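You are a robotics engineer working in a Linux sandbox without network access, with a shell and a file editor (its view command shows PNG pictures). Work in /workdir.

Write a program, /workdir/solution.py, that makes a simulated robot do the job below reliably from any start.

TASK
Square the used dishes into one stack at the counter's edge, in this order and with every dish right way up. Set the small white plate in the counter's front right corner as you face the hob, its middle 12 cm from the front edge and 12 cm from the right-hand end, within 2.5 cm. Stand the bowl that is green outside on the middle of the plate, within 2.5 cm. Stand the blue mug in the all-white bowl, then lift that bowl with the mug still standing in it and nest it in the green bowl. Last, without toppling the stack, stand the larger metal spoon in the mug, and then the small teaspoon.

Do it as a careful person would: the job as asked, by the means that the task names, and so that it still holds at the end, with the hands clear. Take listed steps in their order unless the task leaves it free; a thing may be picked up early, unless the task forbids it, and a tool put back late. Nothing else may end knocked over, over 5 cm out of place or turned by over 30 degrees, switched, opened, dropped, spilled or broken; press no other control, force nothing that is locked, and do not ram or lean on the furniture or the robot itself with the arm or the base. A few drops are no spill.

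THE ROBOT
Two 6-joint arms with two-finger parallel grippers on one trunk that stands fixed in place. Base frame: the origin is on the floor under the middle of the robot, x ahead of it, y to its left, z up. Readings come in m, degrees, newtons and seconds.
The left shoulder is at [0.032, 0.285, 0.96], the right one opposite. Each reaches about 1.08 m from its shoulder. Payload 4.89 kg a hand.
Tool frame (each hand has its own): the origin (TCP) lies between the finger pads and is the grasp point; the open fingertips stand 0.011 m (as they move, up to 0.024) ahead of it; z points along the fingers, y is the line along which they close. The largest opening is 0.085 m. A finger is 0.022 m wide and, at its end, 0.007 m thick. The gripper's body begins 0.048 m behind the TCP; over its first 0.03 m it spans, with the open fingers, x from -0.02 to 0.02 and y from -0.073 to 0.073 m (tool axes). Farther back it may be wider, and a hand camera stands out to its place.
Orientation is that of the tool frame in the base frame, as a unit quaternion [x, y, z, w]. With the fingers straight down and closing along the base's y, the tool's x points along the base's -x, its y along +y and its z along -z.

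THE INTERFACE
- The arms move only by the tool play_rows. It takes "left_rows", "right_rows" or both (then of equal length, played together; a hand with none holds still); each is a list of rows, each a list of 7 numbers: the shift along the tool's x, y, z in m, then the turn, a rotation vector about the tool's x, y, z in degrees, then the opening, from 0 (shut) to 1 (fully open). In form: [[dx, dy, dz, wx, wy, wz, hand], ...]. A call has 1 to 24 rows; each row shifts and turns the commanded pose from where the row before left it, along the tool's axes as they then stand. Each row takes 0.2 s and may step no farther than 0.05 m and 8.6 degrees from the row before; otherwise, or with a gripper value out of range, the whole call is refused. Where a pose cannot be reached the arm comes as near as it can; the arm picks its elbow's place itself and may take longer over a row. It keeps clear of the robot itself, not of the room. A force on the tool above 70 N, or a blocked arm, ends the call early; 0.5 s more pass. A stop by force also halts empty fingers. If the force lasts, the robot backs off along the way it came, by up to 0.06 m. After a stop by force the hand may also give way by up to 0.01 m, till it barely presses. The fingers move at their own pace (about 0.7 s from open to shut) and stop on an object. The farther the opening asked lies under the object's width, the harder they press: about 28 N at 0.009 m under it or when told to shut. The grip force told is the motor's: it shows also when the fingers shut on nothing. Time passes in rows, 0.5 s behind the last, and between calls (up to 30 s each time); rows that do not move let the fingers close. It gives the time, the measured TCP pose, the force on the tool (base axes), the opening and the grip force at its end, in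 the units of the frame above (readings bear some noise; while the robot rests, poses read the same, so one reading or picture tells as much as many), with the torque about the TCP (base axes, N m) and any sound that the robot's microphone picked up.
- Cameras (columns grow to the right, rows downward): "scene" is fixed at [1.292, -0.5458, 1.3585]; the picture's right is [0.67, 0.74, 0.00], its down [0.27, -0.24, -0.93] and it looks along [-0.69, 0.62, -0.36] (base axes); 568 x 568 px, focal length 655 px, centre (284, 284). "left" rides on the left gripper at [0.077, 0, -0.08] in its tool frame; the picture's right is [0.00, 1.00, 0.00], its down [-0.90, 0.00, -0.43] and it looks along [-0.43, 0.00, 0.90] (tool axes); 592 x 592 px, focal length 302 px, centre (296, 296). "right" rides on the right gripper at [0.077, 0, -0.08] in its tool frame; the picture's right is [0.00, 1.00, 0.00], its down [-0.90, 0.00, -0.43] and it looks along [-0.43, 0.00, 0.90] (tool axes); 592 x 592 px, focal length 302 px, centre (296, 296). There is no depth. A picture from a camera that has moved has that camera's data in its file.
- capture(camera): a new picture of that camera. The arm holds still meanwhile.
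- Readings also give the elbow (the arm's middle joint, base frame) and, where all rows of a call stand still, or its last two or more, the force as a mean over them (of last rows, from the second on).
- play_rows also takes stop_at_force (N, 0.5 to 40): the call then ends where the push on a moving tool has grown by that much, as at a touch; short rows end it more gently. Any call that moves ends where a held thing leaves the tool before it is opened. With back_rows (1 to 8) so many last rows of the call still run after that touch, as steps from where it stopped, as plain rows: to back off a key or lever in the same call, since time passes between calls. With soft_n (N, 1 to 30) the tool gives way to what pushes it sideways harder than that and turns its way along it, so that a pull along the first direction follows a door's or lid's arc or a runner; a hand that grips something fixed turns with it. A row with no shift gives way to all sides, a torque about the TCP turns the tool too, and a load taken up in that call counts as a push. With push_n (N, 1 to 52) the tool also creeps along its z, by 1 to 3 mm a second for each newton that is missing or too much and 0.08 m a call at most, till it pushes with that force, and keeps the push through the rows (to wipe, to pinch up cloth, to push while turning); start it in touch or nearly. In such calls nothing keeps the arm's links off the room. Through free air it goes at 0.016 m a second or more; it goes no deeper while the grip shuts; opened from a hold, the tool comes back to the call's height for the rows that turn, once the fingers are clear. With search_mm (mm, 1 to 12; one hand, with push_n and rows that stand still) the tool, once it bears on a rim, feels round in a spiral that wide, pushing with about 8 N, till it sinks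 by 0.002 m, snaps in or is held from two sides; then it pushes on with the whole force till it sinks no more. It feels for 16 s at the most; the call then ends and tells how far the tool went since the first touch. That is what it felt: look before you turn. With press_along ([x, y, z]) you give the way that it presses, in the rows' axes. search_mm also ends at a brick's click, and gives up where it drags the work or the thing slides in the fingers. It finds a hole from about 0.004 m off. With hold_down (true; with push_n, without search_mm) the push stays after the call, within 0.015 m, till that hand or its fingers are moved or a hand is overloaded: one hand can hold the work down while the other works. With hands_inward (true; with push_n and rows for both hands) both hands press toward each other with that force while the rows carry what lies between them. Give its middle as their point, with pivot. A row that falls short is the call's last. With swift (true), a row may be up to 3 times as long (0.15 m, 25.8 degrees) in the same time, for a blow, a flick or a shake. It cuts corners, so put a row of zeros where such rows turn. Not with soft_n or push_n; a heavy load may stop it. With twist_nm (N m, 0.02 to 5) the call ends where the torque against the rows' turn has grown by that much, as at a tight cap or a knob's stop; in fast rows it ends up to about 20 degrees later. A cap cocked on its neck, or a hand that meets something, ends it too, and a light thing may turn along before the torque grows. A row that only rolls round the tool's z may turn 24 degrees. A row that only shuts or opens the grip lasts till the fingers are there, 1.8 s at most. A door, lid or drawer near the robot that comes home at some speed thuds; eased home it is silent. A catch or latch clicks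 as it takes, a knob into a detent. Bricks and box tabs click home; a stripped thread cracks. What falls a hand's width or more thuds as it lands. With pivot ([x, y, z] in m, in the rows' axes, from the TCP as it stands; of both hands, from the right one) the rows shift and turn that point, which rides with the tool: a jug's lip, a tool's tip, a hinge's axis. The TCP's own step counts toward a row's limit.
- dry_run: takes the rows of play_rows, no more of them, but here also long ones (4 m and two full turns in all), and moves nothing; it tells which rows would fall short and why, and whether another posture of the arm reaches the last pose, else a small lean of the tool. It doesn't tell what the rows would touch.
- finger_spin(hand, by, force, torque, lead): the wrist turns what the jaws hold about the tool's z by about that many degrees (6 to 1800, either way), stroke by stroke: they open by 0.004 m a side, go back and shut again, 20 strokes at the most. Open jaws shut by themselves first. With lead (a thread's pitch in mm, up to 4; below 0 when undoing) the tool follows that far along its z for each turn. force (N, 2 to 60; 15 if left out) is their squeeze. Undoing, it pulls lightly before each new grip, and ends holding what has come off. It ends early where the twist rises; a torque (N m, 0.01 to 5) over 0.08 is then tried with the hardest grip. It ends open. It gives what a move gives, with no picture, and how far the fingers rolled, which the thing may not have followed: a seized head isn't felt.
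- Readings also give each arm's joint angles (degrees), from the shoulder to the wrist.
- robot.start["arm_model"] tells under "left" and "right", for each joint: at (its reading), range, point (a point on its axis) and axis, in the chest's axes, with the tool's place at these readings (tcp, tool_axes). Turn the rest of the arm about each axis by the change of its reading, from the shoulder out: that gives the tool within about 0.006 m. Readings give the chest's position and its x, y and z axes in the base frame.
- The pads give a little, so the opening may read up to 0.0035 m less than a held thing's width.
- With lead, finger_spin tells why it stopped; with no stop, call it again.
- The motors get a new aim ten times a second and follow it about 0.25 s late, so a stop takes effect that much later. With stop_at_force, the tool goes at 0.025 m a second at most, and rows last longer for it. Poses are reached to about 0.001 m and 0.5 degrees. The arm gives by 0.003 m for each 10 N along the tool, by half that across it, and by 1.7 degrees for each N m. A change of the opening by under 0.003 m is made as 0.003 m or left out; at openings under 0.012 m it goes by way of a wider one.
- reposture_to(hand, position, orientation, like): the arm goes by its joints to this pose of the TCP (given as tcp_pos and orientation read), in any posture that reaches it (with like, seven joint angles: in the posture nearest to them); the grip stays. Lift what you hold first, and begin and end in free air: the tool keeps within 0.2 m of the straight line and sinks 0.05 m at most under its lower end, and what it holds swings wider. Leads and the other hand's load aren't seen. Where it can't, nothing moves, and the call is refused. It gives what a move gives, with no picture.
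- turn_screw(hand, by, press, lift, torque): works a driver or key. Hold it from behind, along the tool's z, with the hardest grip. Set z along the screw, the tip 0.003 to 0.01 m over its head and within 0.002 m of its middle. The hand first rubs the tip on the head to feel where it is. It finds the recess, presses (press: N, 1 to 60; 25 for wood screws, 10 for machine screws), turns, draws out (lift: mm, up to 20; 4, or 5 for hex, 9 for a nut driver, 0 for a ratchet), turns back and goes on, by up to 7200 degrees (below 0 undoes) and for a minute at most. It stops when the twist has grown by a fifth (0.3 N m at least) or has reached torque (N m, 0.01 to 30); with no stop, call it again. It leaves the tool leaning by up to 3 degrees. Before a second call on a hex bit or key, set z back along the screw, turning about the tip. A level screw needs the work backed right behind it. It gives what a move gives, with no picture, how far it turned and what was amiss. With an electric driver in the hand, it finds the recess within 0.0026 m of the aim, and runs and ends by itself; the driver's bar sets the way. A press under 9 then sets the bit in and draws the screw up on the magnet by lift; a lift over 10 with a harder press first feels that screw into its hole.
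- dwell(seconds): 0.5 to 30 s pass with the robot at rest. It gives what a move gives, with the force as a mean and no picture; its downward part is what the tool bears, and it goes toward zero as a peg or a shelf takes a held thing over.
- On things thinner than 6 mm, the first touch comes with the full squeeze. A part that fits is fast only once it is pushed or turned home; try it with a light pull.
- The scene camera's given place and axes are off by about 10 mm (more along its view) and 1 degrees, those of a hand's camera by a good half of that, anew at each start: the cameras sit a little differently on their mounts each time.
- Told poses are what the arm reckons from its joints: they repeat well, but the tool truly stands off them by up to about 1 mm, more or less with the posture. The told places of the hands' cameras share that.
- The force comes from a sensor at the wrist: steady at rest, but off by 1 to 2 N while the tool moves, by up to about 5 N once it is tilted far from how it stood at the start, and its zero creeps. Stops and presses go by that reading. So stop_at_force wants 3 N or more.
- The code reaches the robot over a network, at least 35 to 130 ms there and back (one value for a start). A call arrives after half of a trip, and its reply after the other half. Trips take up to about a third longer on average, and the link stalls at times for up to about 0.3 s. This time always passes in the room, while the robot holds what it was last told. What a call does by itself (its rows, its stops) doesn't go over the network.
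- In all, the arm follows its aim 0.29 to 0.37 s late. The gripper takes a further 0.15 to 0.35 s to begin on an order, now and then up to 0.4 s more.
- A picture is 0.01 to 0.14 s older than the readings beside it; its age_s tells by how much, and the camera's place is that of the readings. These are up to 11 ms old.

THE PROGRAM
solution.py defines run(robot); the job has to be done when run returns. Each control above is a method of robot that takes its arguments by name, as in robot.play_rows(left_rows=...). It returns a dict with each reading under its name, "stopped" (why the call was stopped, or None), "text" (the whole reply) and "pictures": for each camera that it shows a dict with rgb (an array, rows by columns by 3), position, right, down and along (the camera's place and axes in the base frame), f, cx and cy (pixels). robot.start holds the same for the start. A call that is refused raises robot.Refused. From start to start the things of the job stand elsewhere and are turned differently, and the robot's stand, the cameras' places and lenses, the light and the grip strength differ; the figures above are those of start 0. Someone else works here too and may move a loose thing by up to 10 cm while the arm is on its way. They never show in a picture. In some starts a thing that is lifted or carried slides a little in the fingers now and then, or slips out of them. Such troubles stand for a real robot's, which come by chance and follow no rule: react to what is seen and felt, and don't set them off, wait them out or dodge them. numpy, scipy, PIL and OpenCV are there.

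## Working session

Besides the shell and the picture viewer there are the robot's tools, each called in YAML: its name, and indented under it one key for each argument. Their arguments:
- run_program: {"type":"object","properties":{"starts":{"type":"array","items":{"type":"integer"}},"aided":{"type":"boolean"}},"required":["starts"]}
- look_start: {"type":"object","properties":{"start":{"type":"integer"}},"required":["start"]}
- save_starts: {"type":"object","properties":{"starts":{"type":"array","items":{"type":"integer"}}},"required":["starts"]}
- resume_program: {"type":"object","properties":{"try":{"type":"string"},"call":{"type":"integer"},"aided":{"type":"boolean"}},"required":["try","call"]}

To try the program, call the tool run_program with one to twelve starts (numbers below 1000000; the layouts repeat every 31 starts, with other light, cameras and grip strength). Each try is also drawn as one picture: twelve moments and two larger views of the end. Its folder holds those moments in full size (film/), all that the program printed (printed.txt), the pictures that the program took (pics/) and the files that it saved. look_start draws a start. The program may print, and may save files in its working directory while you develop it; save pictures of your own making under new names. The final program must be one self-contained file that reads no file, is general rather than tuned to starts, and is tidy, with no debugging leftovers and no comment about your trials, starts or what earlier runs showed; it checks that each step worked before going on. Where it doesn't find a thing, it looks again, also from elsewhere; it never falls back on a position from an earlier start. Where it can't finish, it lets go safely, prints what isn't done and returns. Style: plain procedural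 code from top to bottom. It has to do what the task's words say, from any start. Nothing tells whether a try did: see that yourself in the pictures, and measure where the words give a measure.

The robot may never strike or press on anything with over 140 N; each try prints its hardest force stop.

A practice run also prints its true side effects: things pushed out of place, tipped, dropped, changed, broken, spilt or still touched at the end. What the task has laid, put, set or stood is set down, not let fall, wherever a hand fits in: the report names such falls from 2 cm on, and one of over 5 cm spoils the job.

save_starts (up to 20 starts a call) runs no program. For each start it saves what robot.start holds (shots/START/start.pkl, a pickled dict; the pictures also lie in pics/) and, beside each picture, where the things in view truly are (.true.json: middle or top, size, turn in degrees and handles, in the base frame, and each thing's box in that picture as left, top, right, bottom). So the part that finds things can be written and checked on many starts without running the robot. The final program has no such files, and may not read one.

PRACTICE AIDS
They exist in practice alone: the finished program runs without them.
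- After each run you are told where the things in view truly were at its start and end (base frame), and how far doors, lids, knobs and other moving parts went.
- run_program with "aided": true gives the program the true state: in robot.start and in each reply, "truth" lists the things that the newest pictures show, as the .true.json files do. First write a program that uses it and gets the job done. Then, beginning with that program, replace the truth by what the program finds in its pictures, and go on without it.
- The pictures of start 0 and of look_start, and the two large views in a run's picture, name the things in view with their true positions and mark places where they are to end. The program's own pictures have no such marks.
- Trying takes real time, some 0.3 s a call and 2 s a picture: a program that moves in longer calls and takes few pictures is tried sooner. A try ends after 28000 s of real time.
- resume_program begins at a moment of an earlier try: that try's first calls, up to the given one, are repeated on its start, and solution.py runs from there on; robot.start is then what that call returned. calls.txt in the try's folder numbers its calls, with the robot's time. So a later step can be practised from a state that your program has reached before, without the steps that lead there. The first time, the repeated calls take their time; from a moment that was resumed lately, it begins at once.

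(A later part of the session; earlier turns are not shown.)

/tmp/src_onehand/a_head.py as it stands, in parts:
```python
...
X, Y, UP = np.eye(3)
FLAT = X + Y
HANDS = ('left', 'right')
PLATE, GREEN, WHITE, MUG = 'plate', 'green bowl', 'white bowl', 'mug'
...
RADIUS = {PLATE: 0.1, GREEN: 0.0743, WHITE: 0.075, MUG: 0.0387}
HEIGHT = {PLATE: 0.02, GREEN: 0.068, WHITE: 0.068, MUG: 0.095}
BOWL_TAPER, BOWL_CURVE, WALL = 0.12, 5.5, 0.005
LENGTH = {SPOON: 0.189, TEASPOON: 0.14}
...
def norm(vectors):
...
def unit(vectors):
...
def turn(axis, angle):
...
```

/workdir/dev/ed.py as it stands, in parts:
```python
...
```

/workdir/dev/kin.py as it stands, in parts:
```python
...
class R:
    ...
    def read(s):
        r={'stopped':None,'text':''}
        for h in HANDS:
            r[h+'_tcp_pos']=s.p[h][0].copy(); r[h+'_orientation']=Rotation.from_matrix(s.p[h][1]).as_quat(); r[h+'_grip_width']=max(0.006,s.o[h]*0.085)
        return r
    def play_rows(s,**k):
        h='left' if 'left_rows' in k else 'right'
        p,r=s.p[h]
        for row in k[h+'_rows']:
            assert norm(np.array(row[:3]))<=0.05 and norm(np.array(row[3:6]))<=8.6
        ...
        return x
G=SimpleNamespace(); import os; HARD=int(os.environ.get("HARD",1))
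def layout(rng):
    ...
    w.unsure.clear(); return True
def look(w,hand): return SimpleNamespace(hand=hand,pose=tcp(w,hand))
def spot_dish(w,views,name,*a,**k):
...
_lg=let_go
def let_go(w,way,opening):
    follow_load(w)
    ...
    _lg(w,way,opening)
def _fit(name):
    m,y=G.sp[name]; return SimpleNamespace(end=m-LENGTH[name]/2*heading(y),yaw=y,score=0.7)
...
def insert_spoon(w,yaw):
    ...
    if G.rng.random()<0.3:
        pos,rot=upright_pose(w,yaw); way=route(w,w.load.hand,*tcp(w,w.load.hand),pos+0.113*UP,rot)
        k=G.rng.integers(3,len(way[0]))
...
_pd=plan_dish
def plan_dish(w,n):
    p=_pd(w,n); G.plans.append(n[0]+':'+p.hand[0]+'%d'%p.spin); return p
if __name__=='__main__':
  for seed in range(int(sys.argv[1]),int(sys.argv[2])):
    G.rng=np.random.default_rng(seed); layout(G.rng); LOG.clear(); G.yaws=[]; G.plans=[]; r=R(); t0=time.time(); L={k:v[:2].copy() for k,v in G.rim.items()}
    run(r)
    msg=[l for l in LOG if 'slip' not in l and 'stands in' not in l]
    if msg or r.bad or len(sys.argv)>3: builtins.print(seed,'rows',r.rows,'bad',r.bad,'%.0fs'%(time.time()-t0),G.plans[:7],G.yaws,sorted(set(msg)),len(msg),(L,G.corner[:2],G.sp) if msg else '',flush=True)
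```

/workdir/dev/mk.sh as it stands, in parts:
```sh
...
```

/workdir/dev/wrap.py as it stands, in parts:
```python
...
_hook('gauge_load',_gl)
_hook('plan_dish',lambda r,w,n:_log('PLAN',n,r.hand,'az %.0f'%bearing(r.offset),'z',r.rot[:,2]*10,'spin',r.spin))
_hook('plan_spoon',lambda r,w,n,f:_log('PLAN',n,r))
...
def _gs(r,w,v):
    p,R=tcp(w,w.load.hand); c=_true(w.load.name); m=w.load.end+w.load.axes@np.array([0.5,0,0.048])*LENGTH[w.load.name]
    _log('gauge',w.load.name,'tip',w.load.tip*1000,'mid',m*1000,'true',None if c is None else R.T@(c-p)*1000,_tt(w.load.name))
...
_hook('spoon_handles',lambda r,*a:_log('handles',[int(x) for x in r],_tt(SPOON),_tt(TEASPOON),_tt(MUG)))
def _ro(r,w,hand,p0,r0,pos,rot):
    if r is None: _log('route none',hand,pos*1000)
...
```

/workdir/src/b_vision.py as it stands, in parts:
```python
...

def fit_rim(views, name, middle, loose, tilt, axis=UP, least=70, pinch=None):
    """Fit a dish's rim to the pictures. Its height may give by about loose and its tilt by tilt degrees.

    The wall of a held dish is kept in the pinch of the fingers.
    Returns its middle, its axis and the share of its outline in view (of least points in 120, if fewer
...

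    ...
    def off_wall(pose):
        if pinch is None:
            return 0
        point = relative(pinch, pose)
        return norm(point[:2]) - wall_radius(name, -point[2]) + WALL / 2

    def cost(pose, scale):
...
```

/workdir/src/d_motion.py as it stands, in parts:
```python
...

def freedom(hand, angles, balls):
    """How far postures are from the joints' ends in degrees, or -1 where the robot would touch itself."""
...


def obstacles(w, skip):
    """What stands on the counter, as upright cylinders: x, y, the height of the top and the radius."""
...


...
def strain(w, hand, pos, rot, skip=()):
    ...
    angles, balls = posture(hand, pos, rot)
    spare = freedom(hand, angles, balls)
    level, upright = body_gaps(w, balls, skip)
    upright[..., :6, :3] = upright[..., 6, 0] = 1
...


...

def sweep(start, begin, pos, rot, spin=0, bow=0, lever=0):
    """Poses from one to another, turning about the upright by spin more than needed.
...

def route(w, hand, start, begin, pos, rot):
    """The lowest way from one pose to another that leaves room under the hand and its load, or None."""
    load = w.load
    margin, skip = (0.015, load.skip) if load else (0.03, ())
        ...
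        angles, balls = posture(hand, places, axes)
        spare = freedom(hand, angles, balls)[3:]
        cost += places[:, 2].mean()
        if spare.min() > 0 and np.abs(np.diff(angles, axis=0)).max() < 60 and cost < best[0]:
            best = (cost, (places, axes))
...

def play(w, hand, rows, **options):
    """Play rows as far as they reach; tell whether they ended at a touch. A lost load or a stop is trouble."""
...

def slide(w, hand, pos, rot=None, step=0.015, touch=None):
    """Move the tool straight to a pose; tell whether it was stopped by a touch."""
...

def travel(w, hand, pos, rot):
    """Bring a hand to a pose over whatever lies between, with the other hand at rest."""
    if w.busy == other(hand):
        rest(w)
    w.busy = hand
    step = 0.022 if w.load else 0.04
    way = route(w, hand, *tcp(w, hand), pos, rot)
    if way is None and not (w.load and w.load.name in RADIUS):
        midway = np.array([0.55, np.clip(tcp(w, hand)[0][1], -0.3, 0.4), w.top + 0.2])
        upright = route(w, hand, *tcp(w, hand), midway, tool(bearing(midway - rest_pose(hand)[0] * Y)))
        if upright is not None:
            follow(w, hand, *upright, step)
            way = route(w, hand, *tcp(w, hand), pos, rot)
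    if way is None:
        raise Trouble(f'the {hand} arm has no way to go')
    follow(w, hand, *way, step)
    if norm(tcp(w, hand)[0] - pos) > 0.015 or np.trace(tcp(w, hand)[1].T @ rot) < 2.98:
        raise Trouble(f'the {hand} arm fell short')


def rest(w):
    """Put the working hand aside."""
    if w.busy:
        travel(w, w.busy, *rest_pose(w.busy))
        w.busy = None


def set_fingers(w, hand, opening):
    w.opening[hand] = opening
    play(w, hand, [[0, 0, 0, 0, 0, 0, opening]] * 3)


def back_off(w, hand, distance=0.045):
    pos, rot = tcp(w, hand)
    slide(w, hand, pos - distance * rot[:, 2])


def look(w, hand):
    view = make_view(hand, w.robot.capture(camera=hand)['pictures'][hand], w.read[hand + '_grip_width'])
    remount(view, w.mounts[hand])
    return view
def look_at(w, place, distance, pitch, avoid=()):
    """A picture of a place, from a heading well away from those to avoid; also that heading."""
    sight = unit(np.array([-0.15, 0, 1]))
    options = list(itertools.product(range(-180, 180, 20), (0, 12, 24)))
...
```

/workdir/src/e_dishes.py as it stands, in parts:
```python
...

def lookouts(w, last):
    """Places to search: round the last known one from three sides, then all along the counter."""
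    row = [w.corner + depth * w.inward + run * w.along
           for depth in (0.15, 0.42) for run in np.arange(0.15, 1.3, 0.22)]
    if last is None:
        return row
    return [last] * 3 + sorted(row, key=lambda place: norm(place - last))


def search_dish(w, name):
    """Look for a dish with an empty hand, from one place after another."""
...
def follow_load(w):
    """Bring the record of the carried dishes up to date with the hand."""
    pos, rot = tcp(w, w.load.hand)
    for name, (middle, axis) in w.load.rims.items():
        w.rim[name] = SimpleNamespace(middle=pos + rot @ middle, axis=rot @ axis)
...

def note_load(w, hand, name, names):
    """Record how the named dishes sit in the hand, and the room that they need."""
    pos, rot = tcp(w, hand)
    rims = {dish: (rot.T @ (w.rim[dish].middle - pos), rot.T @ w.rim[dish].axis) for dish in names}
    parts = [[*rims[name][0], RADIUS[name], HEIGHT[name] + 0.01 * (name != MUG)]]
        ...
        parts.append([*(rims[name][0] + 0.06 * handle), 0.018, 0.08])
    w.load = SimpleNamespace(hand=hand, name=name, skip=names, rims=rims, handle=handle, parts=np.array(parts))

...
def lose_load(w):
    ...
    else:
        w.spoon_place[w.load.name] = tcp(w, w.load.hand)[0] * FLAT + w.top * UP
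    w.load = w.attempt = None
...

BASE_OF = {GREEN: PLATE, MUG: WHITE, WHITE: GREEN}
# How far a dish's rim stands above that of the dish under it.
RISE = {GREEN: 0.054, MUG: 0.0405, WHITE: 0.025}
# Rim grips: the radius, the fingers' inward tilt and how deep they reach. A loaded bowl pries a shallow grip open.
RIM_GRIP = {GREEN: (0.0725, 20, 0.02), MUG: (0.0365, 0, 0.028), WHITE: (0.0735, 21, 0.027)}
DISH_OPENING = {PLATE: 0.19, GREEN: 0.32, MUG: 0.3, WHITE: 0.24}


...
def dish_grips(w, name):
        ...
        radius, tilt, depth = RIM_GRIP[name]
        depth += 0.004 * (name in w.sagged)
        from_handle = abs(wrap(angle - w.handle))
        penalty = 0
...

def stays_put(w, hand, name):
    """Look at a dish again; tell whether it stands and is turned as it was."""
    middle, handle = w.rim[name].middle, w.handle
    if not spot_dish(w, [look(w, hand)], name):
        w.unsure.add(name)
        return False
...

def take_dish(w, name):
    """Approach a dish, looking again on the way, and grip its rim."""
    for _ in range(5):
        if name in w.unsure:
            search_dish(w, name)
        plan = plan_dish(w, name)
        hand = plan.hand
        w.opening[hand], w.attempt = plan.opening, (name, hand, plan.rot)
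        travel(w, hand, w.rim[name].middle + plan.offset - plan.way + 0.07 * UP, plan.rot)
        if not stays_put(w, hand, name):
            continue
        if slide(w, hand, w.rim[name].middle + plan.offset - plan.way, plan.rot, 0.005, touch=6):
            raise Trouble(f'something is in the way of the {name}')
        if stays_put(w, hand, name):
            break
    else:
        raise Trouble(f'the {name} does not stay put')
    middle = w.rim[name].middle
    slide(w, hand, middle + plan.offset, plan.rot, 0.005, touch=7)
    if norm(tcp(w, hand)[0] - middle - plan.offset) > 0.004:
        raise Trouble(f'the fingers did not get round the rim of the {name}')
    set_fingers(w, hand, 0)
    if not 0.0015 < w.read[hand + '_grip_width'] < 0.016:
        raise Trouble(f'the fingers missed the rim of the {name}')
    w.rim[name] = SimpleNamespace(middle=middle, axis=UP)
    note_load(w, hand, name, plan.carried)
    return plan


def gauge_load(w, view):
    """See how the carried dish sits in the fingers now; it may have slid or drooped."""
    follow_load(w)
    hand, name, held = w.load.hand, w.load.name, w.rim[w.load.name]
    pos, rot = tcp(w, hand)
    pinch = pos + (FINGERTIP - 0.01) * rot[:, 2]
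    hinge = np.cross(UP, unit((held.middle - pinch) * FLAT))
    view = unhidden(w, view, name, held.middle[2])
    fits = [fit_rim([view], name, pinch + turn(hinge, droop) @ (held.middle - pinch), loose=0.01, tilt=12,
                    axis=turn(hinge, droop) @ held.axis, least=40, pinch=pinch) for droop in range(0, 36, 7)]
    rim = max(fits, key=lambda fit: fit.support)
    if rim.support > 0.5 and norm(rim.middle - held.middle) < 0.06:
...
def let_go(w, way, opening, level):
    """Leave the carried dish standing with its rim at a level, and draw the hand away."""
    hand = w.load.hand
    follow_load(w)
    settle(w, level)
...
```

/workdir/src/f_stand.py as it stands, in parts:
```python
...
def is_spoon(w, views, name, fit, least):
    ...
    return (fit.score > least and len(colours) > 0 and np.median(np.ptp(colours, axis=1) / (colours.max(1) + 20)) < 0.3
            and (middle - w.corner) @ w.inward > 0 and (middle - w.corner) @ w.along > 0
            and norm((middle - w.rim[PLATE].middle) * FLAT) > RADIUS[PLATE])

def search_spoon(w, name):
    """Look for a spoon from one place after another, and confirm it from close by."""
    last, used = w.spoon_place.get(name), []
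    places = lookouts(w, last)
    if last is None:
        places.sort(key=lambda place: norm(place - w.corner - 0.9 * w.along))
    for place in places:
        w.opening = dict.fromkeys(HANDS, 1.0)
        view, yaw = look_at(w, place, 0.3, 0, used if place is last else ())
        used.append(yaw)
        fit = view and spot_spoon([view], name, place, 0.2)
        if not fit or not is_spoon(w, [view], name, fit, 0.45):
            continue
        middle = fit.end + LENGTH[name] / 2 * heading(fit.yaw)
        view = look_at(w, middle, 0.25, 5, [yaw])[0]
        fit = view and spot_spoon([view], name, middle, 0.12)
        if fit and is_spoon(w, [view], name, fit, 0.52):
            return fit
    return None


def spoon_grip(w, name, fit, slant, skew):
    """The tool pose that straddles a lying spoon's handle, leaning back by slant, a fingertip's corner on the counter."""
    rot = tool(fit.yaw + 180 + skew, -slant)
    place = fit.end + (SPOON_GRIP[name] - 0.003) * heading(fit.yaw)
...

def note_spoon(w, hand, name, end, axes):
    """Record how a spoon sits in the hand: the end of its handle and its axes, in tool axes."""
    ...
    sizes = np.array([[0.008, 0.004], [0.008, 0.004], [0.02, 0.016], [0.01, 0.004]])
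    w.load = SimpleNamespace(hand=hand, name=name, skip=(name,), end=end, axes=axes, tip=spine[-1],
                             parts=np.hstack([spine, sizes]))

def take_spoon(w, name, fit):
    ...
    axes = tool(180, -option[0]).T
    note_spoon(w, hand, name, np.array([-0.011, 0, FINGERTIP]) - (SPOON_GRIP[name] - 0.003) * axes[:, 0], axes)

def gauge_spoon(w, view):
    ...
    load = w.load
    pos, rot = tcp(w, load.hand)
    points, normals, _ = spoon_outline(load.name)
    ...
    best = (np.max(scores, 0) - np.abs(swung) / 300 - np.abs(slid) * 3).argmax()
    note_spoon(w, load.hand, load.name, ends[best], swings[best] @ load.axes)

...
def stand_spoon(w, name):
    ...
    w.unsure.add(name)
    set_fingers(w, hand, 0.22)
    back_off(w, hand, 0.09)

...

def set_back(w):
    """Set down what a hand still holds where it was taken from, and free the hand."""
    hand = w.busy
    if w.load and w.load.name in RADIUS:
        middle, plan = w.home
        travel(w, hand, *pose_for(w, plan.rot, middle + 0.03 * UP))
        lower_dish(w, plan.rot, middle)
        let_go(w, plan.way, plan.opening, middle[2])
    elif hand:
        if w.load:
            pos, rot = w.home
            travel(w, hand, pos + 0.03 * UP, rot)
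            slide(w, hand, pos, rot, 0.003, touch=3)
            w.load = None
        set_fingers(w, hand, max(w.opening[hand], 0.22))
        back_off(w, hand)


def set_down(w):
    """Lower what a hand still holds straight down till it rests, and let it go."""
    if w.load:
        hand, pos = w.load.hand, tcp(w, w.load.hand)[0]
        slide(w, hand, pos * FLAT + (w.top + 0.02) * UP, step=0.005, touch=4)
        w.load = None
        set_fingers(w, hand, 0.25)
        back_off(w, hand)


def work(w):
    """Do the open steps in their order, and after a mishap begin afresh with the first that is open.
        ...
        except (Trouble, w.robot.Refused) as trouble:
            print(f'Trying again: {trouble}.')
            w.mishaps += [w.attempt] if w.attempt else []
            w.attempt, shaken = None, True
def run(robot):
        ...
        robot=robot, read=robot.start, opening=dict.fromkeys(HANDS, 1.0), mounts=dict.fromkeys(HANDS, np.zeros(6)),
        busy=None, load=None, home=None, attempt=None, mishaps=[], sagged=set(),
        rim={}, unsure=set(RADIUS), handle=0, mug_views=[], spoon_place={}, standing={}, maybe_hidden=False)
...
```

```bash
cd /workdir; cat > /tmp/e.py <<'EOF'
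exec(open('/workdir/dev/ed.py').read())
sub(B,"axis=UP, least=70, pinch=None):","axis=UP, least=70, pinches=np.zeros((0, 3))):",
"The wall of a held dish is kept in the pinch of the fingers.","The wall of a held dish is kept in the pinches of the fingers.",
"""        if pinch is None:
            return 0
        point = relative(pinch, pose)
        return norm(point[:2]) - wall_radius(name, -point[2]) + WALL / 2
""","""        points = relative(pinches, pose)
        return norm(points[:, :2]) - wall_radius(name, -points[:, 2]) + WALL / 2
""")
between(D,"def freedom(","def obstacles(",'''def other_pose(w, hand):
    """Where the other hand stands while this one works."""
    return tcp(w, other(hand)) if w.helper else rest_pose(other(hand))


def freedom(angles, balls, others):
    """How far postures are from the joints' ends in degrees, or -1 where the robot would touch itself."""
    radii = np.r_[HAND_BALLS[:, 3], ARM_RADII]
    apart = norm(balls[..., :15, None, :] - others[..., None, :, :]) - radii[:15, None] - radii
    apart[..., :10, :10] += 0.04
    folded = norm(balls[..., :10, None, :] - balls[..., None, 13:, :]) - radii[:10, None] - radii[13:]
    spare = np.minimum(angles - JOINT_RANGE[:, 0], JOINT_RANGE[:, 1] - angles).min(-1)
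    return np.where((apart.min((-1, -2)) > 0.06) & (folded.min((-1, -2)) > 0.01), spare, -1)


''')
sub(D,"""    spare = freedom(hand, angles, balls)
    level""","""    spare = freedom(angles, balls, posture(other(hand), *other_pose(w, hand))[1])
    level""",
'''def route(w, hand, start, begin, pos, rot):
    """The lowest way from one pose to another that leaves room under the hand and its load, or None."""
''','''def route(w, hand, start, begin, pos, rot, second=None):
    """The lowest way from one pose to another that leaves room under the hand and its load, or None.

    A second hand that goes along is given by its place and axes in the first one's axes.
    """
''',
"""        spare = freedom(hand, angles, balls)[3:]
        cost += places[:, 2].mean()
        if spare.min() > 0 and""","""        beside = posture(other(hand), *(alongside(places, axes, second) if second else other_pose(w, hand)))
        spare = freedom(angles, balls, beside[1])
        if second:
            angles, spare = np.hstack([angles, beside[0]]), np.minimum(spare, freedom(*beside, balls))
        cost += places[:, 2].mean()
        if spare[3:].min() > 0 and""",
"def sweep(",'''def working(w):
    return [hand for hand in (w.busy, w.helper) if hand]


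def alongside(pos, rot, second):
    """The poses of a second hand that keeps its place and axes in those of the first."""
    return pos + rot @ second[0], rot @ second[1]


def sweep(''')
between(D,"def play(","def slide(",'''def play(w, rows, **options):
    """Play each hand's rows as far as they reach; tell whether a touch ended them. Any other stop is trouble."""
    for first in range(0, max(map(len, rows.values())), 24):
        w.read = w.robot.play_rows(**{hand + '_rows': rows[hand][first:first + 24] for hand in rows}, **options)
        stopped = w.read['stopped'] or ''
        if w.load and all(w.read[hand + '_grip_width'] < 0.001 for hand in rows):
            name = w.load.name
            lose_load(w)
            raise Trouble(f'the {name} slipped out of the fingers')
        if 'as much as was asked' in stopped:
            return True
        if stopped:
            raise Trouble('an arm was stopped')
        if 'out of reach' in w.read['text']:
            break
    return False


def rows_through(places, axes, opening):
    turns = Rotation.from_matrix(axes)
    return np.column_stack([turns[:-1].inv().apply(np.diff(places, axis=0)),
                            (turns[:-1].inv() * turns[1:]).as_rotvec(degrees=True),
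                            np.full(len(places) - 1, opening)]).tolist()


def follow(w, hand, places, axes, step, touch=None):
    """Take the tool through poses by rows of up to step; tell whether a push of touch newtons ended it.

    A second hand on the load goes along.
    """
    turns = Rotation.from_matrix(axes)
    swings = np.degrees((turns[:-1].inv() * turns[1:]).magnitude())
    effort = np.maximum(norm(np.diff(places, axis=0)) / step, swings / min(7.5, 250 * step))
    effort = np.r_[0, np.cumsum(effort + 1e-6)]
    paces = np.ones(int(effort[-1]) + 1)
    if touch is None:
        paces = np.r_[0.3, 0.65, paces[1:], 0.65, 0.3]
    marks = np.minimum(np.r_[0, np.cumsum(paces)] / paces.sum(), 1) * effort[-1]
    places = np.column_stack([np.interp(marks, effort, part) for part in places.T])
    axes = Slerp(effort, turns)(marks).as_matrix()
    rows = {hand: rows_through(places, axes, w.opening[hand])}
    if w.load and w.load.second:
        rows[w.helper] = rows_through(*alongside(places, axes, w.load.second), w.opening[w.helper])
    return play(w, rows, **({'stop_at_force': touch} if touch else {}))


''')
between(D,"def travel(","def look(",'''def travel(w, hand, pos, rot):
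    """Bring a hand to a pose over whatever lies between. The other hand rests unless the two work together."""
    if not w.helper:
        if w.busy == other(hand):
            rest(w)
        w.busy = hand
    second = w.load and w.load.second
    step = 0.015 if second else 0.022 if w.load else 0.04
    way = route(w, hand, *tcp(w, hand), pos, rot, second)
    if way is None and not (w.load and w.load.name in RADIUS):
        midway = np.array([0.55, np.clip(tcp(w, hand)[0][1], -0.3, 0.4), w.top + 0.2])
        upright = route(w, hand, *tcp(w, hand), midway, tool(bearing(midway - rest_pose(hand)[0] * Y)))
        if upright is not None:
            follow(w, hand, *upright, step)
            way = route(w, hand, *tcp(w, hand), pos, rot)
    if way is None:
        raise Trouble(f'the {hand} arm has no way to go')
    follow(w, hand, *way, step)
    if norm(tcp(w, hand)[0] - pos) > 0.015 or np.trace(tcp(w, hand)[1].T @ rot) < 2.98:
        raise Trouble(f'the {hand} arm fell short')


def rest_helper(w):
    if w.helper:
        travel(w, w.helper, *rest_pose(w.helper))
        w.helper = None


def rest(w):
    """Put the working hands aside."""
    rest_helper(w)
    if w.busy:
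        travel(w, w.busy, *rest_pose(w.busy))
        w.busy = None


def set_fingers(w, opening):
    """Open or shut the working hands."""
    w.opening.update(dict.fromkeys(working(w), opening))
    play(w, dict.fromkeys(working(w), [[0, 0, 0, 0, 0, 0, opening]] * 3))


def gripping(w):
    """Whether the working hands have shut on something thin."""
    return all(0.0015 < w.read[hand + '_grip_width'] < 0.016 for hand in working(w))


def back_off(w, distance=0.045):
    for hand in working(w):
        pos, rot = tcp(w, hand)
        slide(w, hand, pos - distance * rot[:, 2])


''')
sub(D,"sight = unit(np.array([-0.15, 0, 1]))","sight = unit(np.array([-0.22, 0, 1]))")
between(E,"def lookouts(","def search_dish(",'''def lookouts(w, last):
    """Places to search: round the last known one from three sides, then all along the counter, anew each time."""
    row = [w.corner + depth * w.inward + run * w.along
           for depth in (0.09, 0.25, 0.42) for run in np.arange(0.1 + 0.07 * (len(w.troubles) % 3), 1.3, 0.21)]
    if last is None:
        return row
    return [last] * 3 + sorted(row, key=lambda place: norm(place - last))


''')
sub(E,'''def note_load(w, hand, name, names):
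    """Record how the named dishes sit in the hand, and the room that they need."""
    pos, rot = tcp(w, hand)
''','''def note_load(w, name, names):
    """Record how the named dishes and a helping hand sit in the working one, and the room that they need."""
    pos, rot = tcp(w, w.busy)
    second = w.helper and (rot.T @ (tcp(w, w.helper)[0] - pos), rot.T @ tcp(w, w.helper)[1])
''',
"SimpleNamespace(hand=hand, name=name, skip=names, rims=rims, handle=handle, parts=np.array(parts))",
"SimpleNamespace(name=name, skip=names, rims=rims, handle=handle, parts=np.array(parts), second=second)",
"""    pos, rot = tcp(w, w.load.hand)
    for name, (middle""","""    pos, rot = tcp(w, w.busy)
    for name, (middle""",
"tcp(w, w.load.hand)[0] * FLAT","tcp(w, w.busy)[0] * FLAT",
"""# Rim grips: the radius, the fingers' inward tilt and how deep they reach. A loaded bowl pries a shallow grip open.
RIM_GRIP = {GREEN: (0.0725, 20, 0.02), MUG: (0.0365, 0, 0.028), WHITE: (0.0735, 21, 0.027)}""",
"""# Rim grips: the radius, the fingers' inward tilt and how deep they reach.
RIM_GRIP = {GREEN: (0.0725, 20, 0.02), MUG: (0.0365, 0, 0.028), WHITE: (0.0728, 21, 0.019)}""",
"        depth += 0.004 * (name in w.sagged)\n","")
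between(E,"def plan_dish(","def stays_put(",'''def grip_costs(w, name, hand, grips):
    """How awkward each grip is for a hand, from taking a dish to setting it on its seat, for each of the SPINS."""
    offsets, axes, ways, penalty = grips
    skip = CARRIED[name] + ((GREEN,) if name == WHITE else ())
    middle, target = w.rim[name].middle, seat(w, name, w.handle)
    cost, angles = strain(w, hand, middle + offsets, axes, CARRIED[name])
    cost += strain(w, hand, middle + offsets - ways + 0.07 * UP, axes, CARRIED[name])[0] / 2
    cost += penalty + shunned(w, name, hand, axes)
    costs = []
    for spin in SPINS:
        spun = turn(UP, spin)
        places = target + offsets @ spun.T
        low, ends = strain(w, hand, places, spun @ axes, skip)
        high = strain(w, hand, places - ways @ spun.T + 0.08 * UP, spun @ axes, skip)[0]
        unwound = np.abs((ends - angles)[:, 5]) < abs(spin) + 110
        costs.append(np.where(unwound, cost + low + high / 2 + abs(spin) / 200, np.inf))
    return np.array(costs) + 0.1 * (hand != w.busy)


def cheapest(costs):
    """The indices of the least finite costs, the least first."""
    order = np.argsort(costs, None)[:min(np.isfinite(costs).sum(), 60)]
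    return list(zip(*np.unravel_index(order, costs.shape)))


def plan_dish(w, name):
    """The least awkward way to take a dish and to set it on its seat, turned if that helps.

    The bowl with the mug may pry one hand open, so it is taken from two sides wherever both hands reach.
    """
    offsets, axes, ways, _ = grips = dish_grips(w, name)
    costs = np.array([grip_costs(w, name, hand, grips) for hand in HANDS])
    choices = [(SPINS[spin], {HANDS[hand]: k}) for hand, spin, k in cheapest(costs)]
    if name == WHITE:
        sides = bearing(offsets)
        skew = 180 - np.abs(wrap(sides[:, None] - sides))
        leftward = heading(sides)[:, 1] + heading(sides + SPINS[:, None])[:, 1]
        pairs = (costs[0] - leftward / 4)[:, :, None] + (costs[1] + leftward / 4)[:, None]
        pairs += np.where(skew < 45, (skew / 40) ** 2, np.inf)
        choices[:0] = [(SPINS[spin], {'right': right, 'left': left}) for spin, left, right in cheapest(pairs)]
    for spin, choice in choices:
        grips = [SimpleNamespace(hand=hand, offset=offsets[k], rot=axes[k], way=ways[k]) for hand, k in choice.items()]
        lead, spun = grips[0], turn(UP, spin)
        second = grips[1:] and (lead.rot.T @ (grips[1].offset - lead.offset), lead.rot.T @ grips[1].rot)
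        if route(w, lead.hand, w.rim[name].middle + lead.offset, lead.rot,
                 seat(w, name, w.handle) + spun @ lead.offset, spun @ lead.rot, second) is not None:
            return grips, spun
    raise Trouble(f'the {name} is out of reach')


''')
sub(E,"""DISH_OPENING = {PLATE: 0.19, GREEN: 0.32, MUG: 0.3, WHITE: 0.24}
""","""DISH_OPENING = {PLATE: 0.19, GREEN: 0.32, MUG: 0.3, WHITE: 0.25}
# The angles by which a dish may be turned on its way.
SPINS = np.arange(-120, 121, 15)
""","""BASE_OF = {GREEN: PLATE, MUG: WHITE, WHITE: GREEN}
""","""BASE_OF = {GREEN: PLATE, MUG: WHITE, WHITE: GREEN}
CARRIED = {PLATE: (PLATE,), GREEN: (GREEN,), MUG: (MUG,), WHITE: (WHITE, MUG)}
""",
'''def stays_put(w, hand, name):''','''def stays_put(w, name):''',
"if not spot_dish(w, [look(w, hand)], name):\n        w.unsure.add(name)","if not spot_dish(w, [look(w, w.busy)], name):\n        w.unsure.add(name)",
"def note_load(w, name, names):","def note_load(w, name):",
"how the named dishes and a helping hand sit in the working one, and the room that they need.","how a dish, what it bears and a helping hand sit in the working hand, and the room that is needed.",
"for dish in names}","for dish in CARRIED[name]}",
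"SimpleNamespace(name=name, skip=names, rims=rims, handle=handle, parts=np.array(parts), second=second)",
"SimpleNamespace(name=name, skip=tuple(rims), rims=rims, handle=handle, parts=np.array(parts),\n                             second=second)")
s=open(E).read(); s=s[:s.index("def take_dish(")]+'''def take_dish(w, name):
    """Approach a dish, looking again on the way, and grip its rim; give the grips and the turn to its seat."""
    for _ in range(5):
        rest_helper(w)
        if name in w.unsure:
            search_dish(w, name)
        grips, spun = plan_dish(w, name)
        w.attempt = (name, grips[0].hand, grips[0].rot)
        for helper, grip in zip((None, 'left'), grips):
            w.helper, w.opening[grip.hand] = helper, DISH_OPENING[name]
            travel(w, grip.hand, w.rim[name].middle + grip.offset - grip.way + 0.07 * UP, grip.rot)
        if not stays_put(w, name):
            continue
        for grip in grips:
            if slide(w, grip.hand, w.rim[name].middle + grip.offset - grip.way, grip.rot, 0.005, touch=6):
                raise Trouble(f'something is in the way of the {name}')
        if stays_put(w, name):
            break
    else:
        raise Trouble(f'the {name} does not stay put')
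    middle = w.rim[name].middle
    for grip in grips:
        slide(w, grip.hand, middle + grip.offset, grip.rot, 0.005, touch=7)
        if norm(tcp(w, grip.hand)[0] - middle - grip.offset) > 0.004:
            raise Trouble(f'the fingers did not get round the rim of the {name}')
    set_fingers(w, 0)
    if not gripping(w):
        raise Trouble(f'the fingers missed the rim of the {name}')
    w.rim[name], w.home = SimpleNamespace(middle=middle, axis=UP), (middle, grips)
    note_load(w, name)
    return grips, spun


def gauge_load(w, view):
    """See how the carried dish sits in the fingers now; it may have slid or drooped."""
    follow_load(w)
    name, held = w.load.name, w.rim[w.load.name]
    pinches = np.array([pos + (FINGERTIP - 0.01) * rot[:, 2] for pos, rot in (tcp(w, hand) for hand in working(w))])
    hinge = np.cross(UP, held.middle - pinches[0])
    view = unhidden(w, view, name, held.middle[2])
    fits = [fit_rim([view], name, pinches[0] + turn(hinge, droop) @ (held.middle - pinches[0]), loose=0.01, tilt=12,
                    axis=turn(hinge, droop) @ held.axis, least=40, pinches=pinches)
            for droop in range(0, 8 if w.helper else 36, 7)]
    rim = max(fits, key=lambda fit: fit.support)
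    if rim.support > 0.5 and norm(rim.middle - held.middle) < 0.06:
        sag = turn(np.cross(held.axis, rim.axis), np.degrees(norm(np.cross(held.axis, rim.axis))))
        for dish in w.load.skip:
            w.rim[dish] = SimpleNamespace(middle=rim.middle + sag @ (w.rim[dish].middle - held.middle),
                                          axis=sag @ w.rim[dish].axis)
        note_load(w, name)
    if w.rim[name].axis[2] < np.cos(np.radians(14)):
        raise Trouble(f'the {name} sags in the fingers')


def pose_for(w, rot, middle):
    """The tool pose near these axes that holds the carried dish level with its rim at a place."""
    offset, axis = w.load.rims[w.load.name]
    tilt = np.cross(rot @ axis, UP)
    if norm(tilt) > 0.035:
        rot = Rotation.from_rotvec(tilt).as_matrix() @ rot
    return middle - rot @ offset, rot


def lower_dish(w, rot, middle):
    """Lower the carried dish till it rests with its rim about at a place; tell whether it got there."""
    name = w.load.name
    pos, rot = pose_for(w, rot, middle)
    touch = 7 if name == WHITE and not w.helper else 5
    slide(w, w.busy, pos - (0 if name == PLATE else 0.008) * UP, rot, 0.004, touch)
    follow_load(w)
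    off = tcp(w, w.busy)[0] - pos
    return off[2] < 0.01 and norm(off * FLAT) < 0.008


def let_go(w, grips, spun, level):
    """Leave the carried dish standing with its rim at a level, and draw the hands away."""
    name = w.load.name
    follow_load(w)
    settle(w, level)
    w.load = None
    set_fingers(w, DISH_OPENING[name])
    for grip in grips:
        slide(w, grip.hand, tcp(w, grip.hand)[0] - spun @ grip.way)
        slide(w, grip.hand, tcp(w, grip.hand)[0] + 0.08 * UP, step=0.03)
    rest_helper(w)


def carry_over_seat(w, name, rot):
    """Carry a dish to just above its seat, checking the grip and the dish below; give the seat or None."""
    hand = w.busy
    if name == PLATE:
        travel(w, hand, *pose_for(w, rot, seat(w, name) + 0.035 * UP))
        return seat(w, name)
    base, handle = BASE_OF[name], bearing(rot @ w.load.handle)
    for _ in range(4):
        above = seat(w, name, handle) * FLAT + (w.rim[base].middle[2] + HEIGHT[name] + 0.026) * UP
        if norm(above - w.rim[name].middle) < 0.03:
            slide(w, hand, *pose_for(w, rot, above), step=0.006)
        else:
            travel(w, hand, *pose_for(w, rot, above))
        view = look(w, hand)
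        gauge_load(w, view)
        if not spot_dish(w, [view], base):
            w.unsure.add(base)
            return None
        if base != WHITE and not in_place(w, base, 0.022):
            return None
        if norm((w.rim[name].middle - seat(w, name, handle)) * FLAT) < 0.004 and w.rim[name].axis[2] > 0.998:
            break
    return seat(w, name, handle)


def stack_dish(w, name):
    """Take a dish, set it on its seat and see where it has come to stand."""
    grips, spun = take_dish(w, name)
    hand, rot = w.busy, spun @ grips[0].rot
    slide(w, hand, tcp(w, hand)[0] + 0.025 * UP, step=0.008)
    if name == WHITE:
        gauge_load(w, look(w, hand))
    for _ in range(3):
        middle = carry_over_seat(w, name, rot)
        if middle is None:
            break
        if lower_dish(w, rot, middle):
            let_go(w, grips, spun, middle[2])
            view = look(w, hand)
            for dish in reversed(CARRIED[name]):
                spot_dish(w, [view], dish, span=0.05)
            return
    raise Trouble(f'the {name} did not go onto its seat')


'''
open(E,'w').write(s)
sub(F,"def note_spoon(w, hand, name, end, axes):","def note_spoon(w, name, end, axes):",
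"""    w.load = SimpleNamespace(hand=hand, name=name, skip=(name,), end=end, axes=axes, tip=spine[-1],
                             parts=np.hstack([spine, sizes]))""","""    w.load = SimpleNamespace(name=name, skip=(name,), end=end, axes=axes, tip=spine[-1],
                             parts=np.hstack([spine, sizes]), second=None)""",
"""    set_fingers(w, hand, 0)
    if not 0.0015 < w.read[hand + '_grip_width'] < 0.016:""","""    set_fingers(w, 0)
    if not gripping(w):""",
"note_spoon(w, hand, name, np.array","note_spoon(w, name, np.array",
"pos, rot = tcp(w, load.hand)","pos, rot = tcp(w, w.busy)",
"note_spoon(w, load.hand, load.name,","note_spoon(w, load.name,",
"""    hand = w.load.hand
    yaws""","""    hand = w.busy
    yaws""",
"""    hand = w.load.hand
    pos, rot = upright_pose(w, yaw)""","""    hand = w.busy
    pos, rot = upright_pose(w, yaw)""",
"""    hand = w.load.hand
    slide(w, hand, tcp(w, hand)[0] + 0.025 * UP, step=0.008)""","""    slide(w, w.busy, tcp(w, w.busy)[0] + 0.025 * UP, step=0.008)""",
"""    set_fingers(w, hand, 0.22)
    back_off(w, hand, 0.09)""","""    set_fingers(w, 0.22)
    back_off(w, 0.09)""",
"and (middle - w.corner) @ w.inward > 0 and","and 0 < (middle - w.corner) @ w.inward < 0.5 and",
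"attempt=None, mishaps=[], sagged=set(),","attempt=None, mishaps=[], troubles=[],",
"busy=None, load=None,","busy=None, helper=None, load=None,")
between(F,"def search_spoon(","def spoon_grip(",'''def search_spoon(w, name):
    """Look for a spoon from one place after another, and confirm it from close by. A poor likeness comes last."""
    last, used, likely = w.spoon_place.get(name), [], []
    places = lookouts(w, last)
    if last is None:
        places.sort(key=lambda place: norm(place - w.corner - 0.13 * w.inward - 0.88 * w.along))
    for place in places:
        w.opening = dict.fromkeys(HANDS, 1.0)
        view, yaw = look_at(w, place, 0.3, 0, used if place is last else ())
        used.append(yaw)
        fit = view and spot_spoon([view], name, place, 0.2)
        if not fit or not is_spoon(w, [view], name, fit, 0.45):
            continue
        middle = fit.end + LENGTH[name] / 2 * heading(fit.yaw)
        view = look_at(w, middle, 0.25, 5, [yaw])[0]
        fit = view and spot_spoon([view], name, middle, 0.12)
        if fit and is_spoon(w, [view], name, fit, 0.52):
            if fit.score > 0.6 or any(norm(fit.end - former.end) < 0.01 for former in likely) and fit.score > 0.56:
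                return fit
            likely.append(fit)
    return max(likely, key=lambda fit: fit.score, default=None)


''')
between(F,"def set_back(","def work(",'''def set_back(w):
    """Set down what is still held where it was taken from, and free the hands."""
    hand = w.busy
    if w.load and w.load.name in RADIUS:
        middle, grips = w.home
        travel(w, hand, *pose_for(w, grips[0].rot, middle + 0.03 * UP))
        lower_dish(w, grips[0].rot, middle)
        let_go(w, grips, np.eye(3), middle[2])
    elif hand:
        if w.load:
            pos, rot = w.home
            travel(w, hand, pos + 0.03 * UP, rot)
            slide(w, hand, pos, rot, 0.003, touch=3)
            w.load = None
        set_fingers(w, max(w.opening[hand], 0.22))
        back_off(w)
        rest_helper(w)


def set_down(w):
    """Lower what is still held straight down till it rests, and let it go."""
    if w.load:
        slide(w, w.busy, tcp(w, w.busy)[0] * FLAT + (w.top + 0.02) * UP, step=0.005, touch=4)
        w.load = None
        set_fingers(w, 0.25)
        back_off(w)


''')
sub(F,"""            print(f'Trying again: {trouble}.')
""","""            w.troubles.append(str(trouble))
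            print(f'Trouble: {trouble}.')
            if w.troubles.count(str(trouble)) > (9 if 'slipped' in str(trouble) else 4):
                return
""")
W='/workdir/dev/wrap.py'
sub(W,"""h='left' if 'left_rows' in k else 'right'
        if x['stopped'] or 'stop_at_force' in k or k[h+'_rows'][0][:6]==[0]*6 or (_W and _W[0].load):
""","""
        for h in HANDS:
          if h+'_rows' in k and (x['stopped'] or 'stop_at_force' in k or k[h+'_rows'][0][:6]==[0]*6 or (_W and _W[0].load)):
""",
"_log('PLAN',n,r.hand,'az %.0f'%bearing(r.offset),'z',r.rot[:,2]*10,'spin',r.spin))","_log('PLAN',n,[(g.hand,round(bearing(g.offset)),round(bearing(g.rot[:,0]))) for g in r[0]],'spin %.0f'%bearing(r[1][:,0]),'handle %.0f'%w.handle))",
"p,R=tcp(w,w.load.hand)","p,R=tcp(w,w.busy)",
"def _ro(r,w,hand,p0,r0,pos,rot):","def _ro(r,w,hand,p0,r0,pos,rot,*a):")
K='/workdir/dev/kin.py'
between(K,"        h='left' if","G=SimpleNamespace()",'''        hs=[h for h in HANDS if h+'_rows' in k]
        for i in range(len(k[hs[0]+'_rows'])):
            for h in hs:
                p,r=s.p[h]; row=k[h+'_rows'][i]
                assert norm(np.array(row[:3]))<=0.05 and norm(np.array(row[3:6]))<=8.6
                s.p[h]=(p+r@row[:3],r@Rotation.from_rotvec(row[3:6],degrees=True).as_matrix()); s.o[h]=row[6]; s.rows+=1
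            for h in hs:
                if not freedom(*posture(h,*s.p[h]),posture(other(h),*s.p[other(h)])[1])>0: s.bad+=1
        x=s.read()
        if k.get('stop_at_force')==3 and G.w.load and abs(norm(np.array(row[:3]))-0.003)<0.0004: x['stopped']='as much as was asked'
        return x
''')
between(K,"def let_go(","def _fit(",'''def let_go(w,*a):
    names=w.load.skip; _lg(w,*a)
    for n in names: G.rim[n]=w.rim[n].middle.copy()
''')
s=open(K).read().replace("w.load.hand","w.busy").replace("G.plans.append(n[0]+':'+p.hand[0]+'%d'%p.spin)","G.plans.append(n[0]+':'+''.join('%s%d'%(g.hand[0],round(bearing(g.offset))) for g in p[0])+'/%d'%round(bearing(p[1][:,0]))); G.single=G.single or (n==WHITE and len(p[0])<2)").replace("G.yaws=[];","G.yaws=[]; G.single=False;").replace("if msg or r.bad or","if msg or r.bad or G.single or")
open(K,'w').write(s)
EOF
python3 /tmp/e.py; grep -n "load.hand\|plan\.\|sagged" src/*.py; python3 dev/kin.py 0 8 v
```

```text
src/e_dishes.py:116:        w.handle = bearing(rot @ w.load.handle)
src/e_dishes.py:357:    base, handle = BASE_OF[name], bearing(rot @ w.load.handle)Traceback (most recent call last):
  File "/workdir/dev/kin.py", line 82, in <module>
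    run(r)
    ~~~^^^
  File "<string>", line 1455, in run
  File "<string>", line 1439, in work
  File "<string>", line 1125, in stack_dish
  File "<string>", line 1017, in take_dish
  File "/workdir/dev/kin.py", line 78, in plan_dish
    p=_pd(w,n); G.plans.append(n[0]+':'+''.join('%s%d'%(g.hand[0],round(bearing(g.offset))) for g in p[0])+'/%d'%round(bearing(p[1][:,0]))); G.single=G.single or (n==WHITE and len(p[0])<2); return p
  File "<string>", line 988, in plan_dish
ValueError: operands could not be broadcast together with shapes (72,) (17,3) 
```

```bash
cd /workdir; sed -i 's/heading(sides + SPINS\[:, None\])\[:, 1\]/heading(sides + SPINS[:, None])[..., 1]/' src/e_dishes.py; wc -l src/*.py; grep -h "^def " src/*.py | sort | uniq -d; python3 dev/kin.py 0 8 v
```

```text
   66 src/a_head.py
  276 src/b_vision.py
   94 src/c_spoons.py
  311 src/d_motion.py
  395 src/e_dishes.py
  324 src/f_stand.py
 1466 total
0 rows 1008 bad 0 4s ['p:r-70/0', 'g:r-100/0', 'm:r-120/0', 'w:r-130l50/0'] [('left', 149, -70), ('left', 89, -130)] [] 0 
1 rows 1224 bad 0 4s ['p:r-70/0', 'g:r-140/0', 'm:r157/0', 'w:r-70l120/0'] [('left', 37, -90), ('left', 97, -30)] [] 0 
2 rows 1091 bad 0 4s ['p:r-70/0', 'g:r-100/0', 'm:r-78/0', 'w:r-50l140/0'] [('left', -167, -90), ('left', -107, -30)] [] 0 
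3 rows 1215 bad 0 4s ['p:r-70/0', 'g:r-140/0', 'm:r-58/0', 'w:r-150l40/30'] [('left', -162, -30), ('left', 137, -90)] [] 0 
4 rows 1190 bad 0 4s ['p:r-80/0', 'g:r-80/0', 'm:r158/0', 'w:r-120l60/15'] [('left', -10, -30), ('left', -70, -90)] [] 0 
5 rows 1147 bad 1 4s ['p:l170/-15', 'g:l150/0', 'm:r-130/0', 'w:r-120l70/15'] [('left', 173, -30), ('left', 113, -90)] [] 0 
6 rows 1261 bad 0 4s ['p:r-80/0', 'g:r-90/0', 'm:r-130/0', 'w:r-120l60/0'] [('left', 1, -40), ('left', -58, -100)] [] 0 
7 rows 1018 bad 0 4s ['p:r-70/0', 'g:r-120/0', 'm:r-88/0', 'w:r-80l100/0'] [('left', 45, -120), ('left', 105, -60)] [] 0 
```

```bash
cd /workdir; (python3 dev/kin.py 8 110 > /tmp/k1.txt &  HARD=2 python3 dev/kin.py 200 300 > /tmp/k2.txt; wait); cut -c1-330 /tmp/k1.txt /tmp/k2.txt
```

```text
18 rows 1103 bad 3 4s ['p:r-70/0', 'g:r-100/0', 'm:r-98/0', 'w:r-30l150/0'] [('left', -177, -90), ('left', -117, -30)] [] 0 
33 rows 1220 bad 20 4s ['p:r-70/0', 'g:r-100/0', 'm:r127/0', 'w:r-170l10/75'] [('left', 0, -30), ('left', -59, -90)] [] 0 
40 rows 1246 bad 0 4s ['p:r-70/0', 'g:r-140/0', 'm:r-78/0', 'w:r-70l110/0'] [('right', -72, 130), ('left', 27, -130)] ['Trouble: the left arm has no way to go.'] 1 ({'plate': array([ 0.564, -0.113]), 'green bowl': array([0.732, 0.138]), 'white bowl': array([0.587, 0.222]), 'mug': array([ 0.896, -0.327])}, array([ 0.45, -0.4 ]), 
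62 rows 1197 bad 3 6s ['p:r-70/0', 'g:r-120/0', 'm:r158/0', 'w:r-160l20/45'] [('left', 0, -40), ('left', -59, -100)] [] 0 
93 rows 1369 bad 11 7s ['p:r-70/0', 'g:r-140/0', 'm:r-77/0', 'w:r-160l30/60'] [('left', -175, -30), ('right', -115, 30)] [] 0 
```

```bash
cd /workdir; cat > /tmp/e.py <<'EOF'
exec(open('/workdir/dev/ed.py').read())
sub(E,"""    costs = np.array([grip_costs(w, name, hand, grips) for hand in HANDS])
""","""    costs = np.array([grip_costs(w, name, hand, grips) for hand in HANDS])
    if name == MUG:
        costs += heading(w.handle + SPINS)[:, 1:2] ** 4
""","""    The bowl with the mug may pry one hand open, so it is taken from two sides wherever both hands reach.
""","""    The bowl with the mug may pry one hand open, so it is taken from the left and the right if both hands
    reach it. For that the mug's handle is best turned to the front or the back.
""")
EOF
python3 /tmp/e.py; (python3 dev/kin.py 0 100 > /tmp/k1.txt &  HARD=2 python3 dev/kin.py 300 400 > /tmp/k2.txt; wait); cut -c1-330 /tmp/k1.txt /tmp/k2.txt; sh dev/mk.sh
```

```text
5 rows 1144 bad 1 4s ['p:l170/-15', 'g:l150/0', 'm:r-140/15', 'w:r-100l90/0'] [('left', 173, -30), ('left', 113, -90)] [] 0 
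40 rows 1246 bad 0 5s ['p:r-70/0', 'g:r-140/0', 'm:r-78/0', 'w:r-70l110/0'] [('right', -72, 130), ('left', 27, -130)] ['Trouble: the left arm has no way to go.'] 1 ({'plate': array([ 0.564, -0.113]), 'green bowl': array([0.732, 0.138]), 'white bowl': array([0.587, 0.222]), 'mug': array([ 0.896, -0.327])}, array([ 0.45, -0.4 ]), 
332 rows 1236 bad 4 4s ['p:r-70/0', 'g:r-80/0', 'm:r115/-15', 'w:r-80l110/0'] [('left', 54, -100), ('left', 114, -40)] [] 0 
359 rows 1470 bad 0 6s ['p:r-70/0', 'g:r-120/0', 'm:r-58/0', 'w:r-70l110/0'] [('left', 42, -110), ('left', 102, -50)] ['Trouble: the right arm has no way to go.'] 3 ({'plate': array([ 0.464, -0.099]), 'green bowl': array([0.703, 0.181]), 'white bowl': array([0.558, 0.268]), 'mug': array([ 0.785, -0.321])}, array([ 0.4, -0.4]), {
1556 solution.py
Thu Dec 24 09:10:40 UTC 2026
```

run_program:
  starts: [15,18,14]
  aided: true

```text
start 15: the program ran to its end; ended at 362 s after 153 calls; force stops 0; side effects: none; picture: runs/027_start15/film.png
truly, at the start (base frame, m): side plate middle [0.523, -0.052, 0.92], turned 2.0 degrees; counter front strip top [0.535, 0.7, 0.91], turned -90.0 degrees; scrap bowl middle [0.685, 0.208, 0.944], turned -3.0 degrees; mug middle [0.696, -0.23, 0.957], turned 178.0 degrees; cereal bowl middle [0.515, 0.2, 0.944], turned -90.0 degrees; spoon middle [0.536, 0.603, 0.919], turned -116.0 degrees; teaspoon middle [0.508, 0.337, 0.917], turned 9.0 degrees
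truly, at the end (base frame, m): side plate middle [0.523, -0.279, 0.92], turned 3.0 degrees; counter front strip top [0.535, 0.7, 0.91], turned -90.0 degrees; scrap bowl middle [0.523, -0.279, 0.95], turned -3.0 degrees; mug middle [0.508, -0.277, 1.006], turned 168.0 degrees; cereal bowl middle [0.52, -0.269, 0.979], turned -91.0 degrees; spoon middle [0.532, -0.328, 1.032], turned 96.0 degrees; teaspoon middle [0.506, -0.312, 1.022], turned 53.0 degrees
truly, parts that move: front right knob turns from 0 (shut) to 240 (open) degrees: 0 at the start, 0 to 0 on the way, 0 at the end; top utensil unit drawer slides from 0 (shut) to 475 (open) mm: 0 at the start, 0 to 0 on the way, 0 at the end; back right knob turns from 0 (shut) to 240 (open) degrees: 0 at the start, 0 to 0 on the way, 0 at the end; oven temperature dial turns from 0 (shut) to 260 (open) degrees: 0 at the start, 0 to 0 on the way, 0 at the end; warming knob turns from 0 (shut) to 240 (open) degrees: 0 at the start, 0 to 0 on the way, 0 at the end; back left knob turns from 0 (shut) to 240 (open) degrees: 0 at the start, 0 to 0 on the way, 0 at the end; oven mode dial turns from 0 (shut) to 270 (open) degrees: 0 at the start, 0 to 0 on the way, 0 at the end; front left knob turns from 0 (shut) to 240 (open) degrees: 0 at the start, 0 to 0 on the way, 0 at the end
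The stack stands in the corner with both spoons in the mug.

start 18: the program ran to its end; ended at 831 s after 350 calls; force stops 0; side effects: none; picture: runs/027_start18/film.png
truly, at the start (base frame, m): side plate middle [0.535, -0.02, 0.92], turned -90.0 degrees; counter front strip top [0.535, 0.7, 0.91], turned -90.0 degrees; scrap bowl middle [0.7, 0.14, 0.944], turned -90.0 degrees; mug middle [0.841, -0.325, 0.957], turned -39.0 degrees; cereal bowl middle [0.515, 0.2, 0.944], turned -90.0 degrees; spoon middle [0.568, 0.504, 0.919], turned 36.0 degrees; teaspoon middle [0.415, 0.459, 0.917], turned 92.0 degrees; front right knob middle [0.71, 0.4, 0.93], turned to 0.0 degrees (shut 0.0, open 240.0); back right knob middle [0.71, 0.51, 0.93], turned to 0.0 degrees (shut 0.0, open 240.0)
truly, at the end (base frame, m): side plate middle [0.523, -0.275, 0.92], turned -90.0 degrees; counter front strip top [0.535, 0.7, 0.91], turned -90.0 degrees; scrap bowl middle [0.525, -0.272, 0.95], turned -90.0 degrees; mug middle [0.536, -0.278, 1.0], turned -29.0 degrees; cereal bowl middle [0.524, -0.271, 0.975], turned -89.0 degrees; spoon middle [0.542, -0.28, 1.035], turned 153.0 degrees; teaspoon middle [0.415, 0.459, 0.917], turned 92.0 degrees
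truly, parts that move: front right knob turns from 0 (shut) to 240 (open) degrees: 0 at the start, 0 to 0 on the way, 0 at the end; back right knob turns from 0 (shut) to 240 (open) degrees: 0 at the start, 0 to 0 on the way, 0 at the end; oven temperature dial turns from 0 (shut) to 260 (open) degrees: 0 at the start, 0 to 0 on the way, 0 at the end; warming knob turns from 0 (shut) to 240 (open) degrees: 0 at the start, 0 to 0 on the way, 0 at the end; back left knob turns from 0 (shut) to 240 (open) degrees: 0 at the start, 0 to 0 on the way, 0 at the end; oven mode dial turns from 0 (shut) to 270 (open) degrees: 0 at the start, 0 to 0 on the way, 0 at the end; front left knob turns from 0 (shut) to 240 (open) degrees: 0 at the start, 0 to 0 on the way, 0 at the end; whistle weight slides from 0 (shut) to 6 (open) mm: -0 at the start, -0 to -0 on the way, -0 at the end
Trouble: the teaspoon is nowhere to be seen.
Trouble: the teaspoon is nowhere to be seen.
Trouble: the teaspoon is nowhere to be seen.
Trouble: the teaspoon is nowhere to be seen.
Trouble: the teaspoon is nowhere to be seen.
Not done: the teaspoon in the mug.

start 14: the program ran to its end; ended at 379 s after 149 calls; force stops 0; side effects: none; picture: runs/027_start14/film.png
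truly, at the start (base frame, m): side plate middle [0.529, -0.004, 0.92], turned 95.0 degrees; counter front strip top [0.585, 0.75, 0.91], turned -90.0 degrees; scrap bowl middle [0.767, 0.261, 0.944], turned 92.0 degrees; mug middle [0.764, -0.293, 0.957], turned -86.0 degrees; cereal bowl middle [0.518, 0.211, 0.944], turned -78.0 degrees; spoon middle [0.561, 0.646, 0.919], turned 138.0 degrees; teaspoon middle [0.5, 0.492, 0.917], turned 166.0 degrees
truly, at the end (base frame, m): side plate middle [0.571, -0.223, 0.92], turned 96.0 degrees; counter front strip top [0.585, 0.75, 0.91], turned -90.0 degrees; scrap bowl middle [0.573, -0.223, 0.95], turned 93.0 degrees; mug middle [0.584, -0.231, 1.002], turned -26.0 degrees; cereal bowl middle [0.574, -0.224, 0.975], turned -80.0 degrees; spoon middle [0.591, -0.236, 1.037], turned 152.0 degrees; teaspoon middle [0.561, -0.257, 1.027], turned 51.0 degrees
truly, parts that move: front right knob turns from 0 (shut) to 240 (open) degrees: 0 at the start, 0 to 0 on the way, 0 at the end; back right knob turns from 0 (shut) to 240 (open) degrees: 0 at the start, 0 to 0 on the way, 0 at the end; oven temperature dial turns from 0 (shut) to 260 (open) degrees: 0 at the start, 0 to 0 on the way, 0 at the end; warming knob turns from 0 (shut) to 240 (open) degrees: 0 at the start, 0 to 0 on the way, 0 at the end; store cupboard door turns from 0 (shut) to 108 (open) degrees: 0 at the start, 0 to 0 on the way, 0 at the end; top utensil unit drawer slides from 0 (shut) to 475 (open) mm: 0 at the start, 0 to 0 on the way, 0 at the end; second utensil unit drawer slides from 0 (shut) to 475 (open) mm: 0 at the start, 0 to 0 on the way, 0 at the end; back left knob turns from 0 (shut) to 240 (open) degrees: 0 at the start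, 0 to 0 on the way, 0 at the end
The stack stands in the corner with both spoons in the mug.
```

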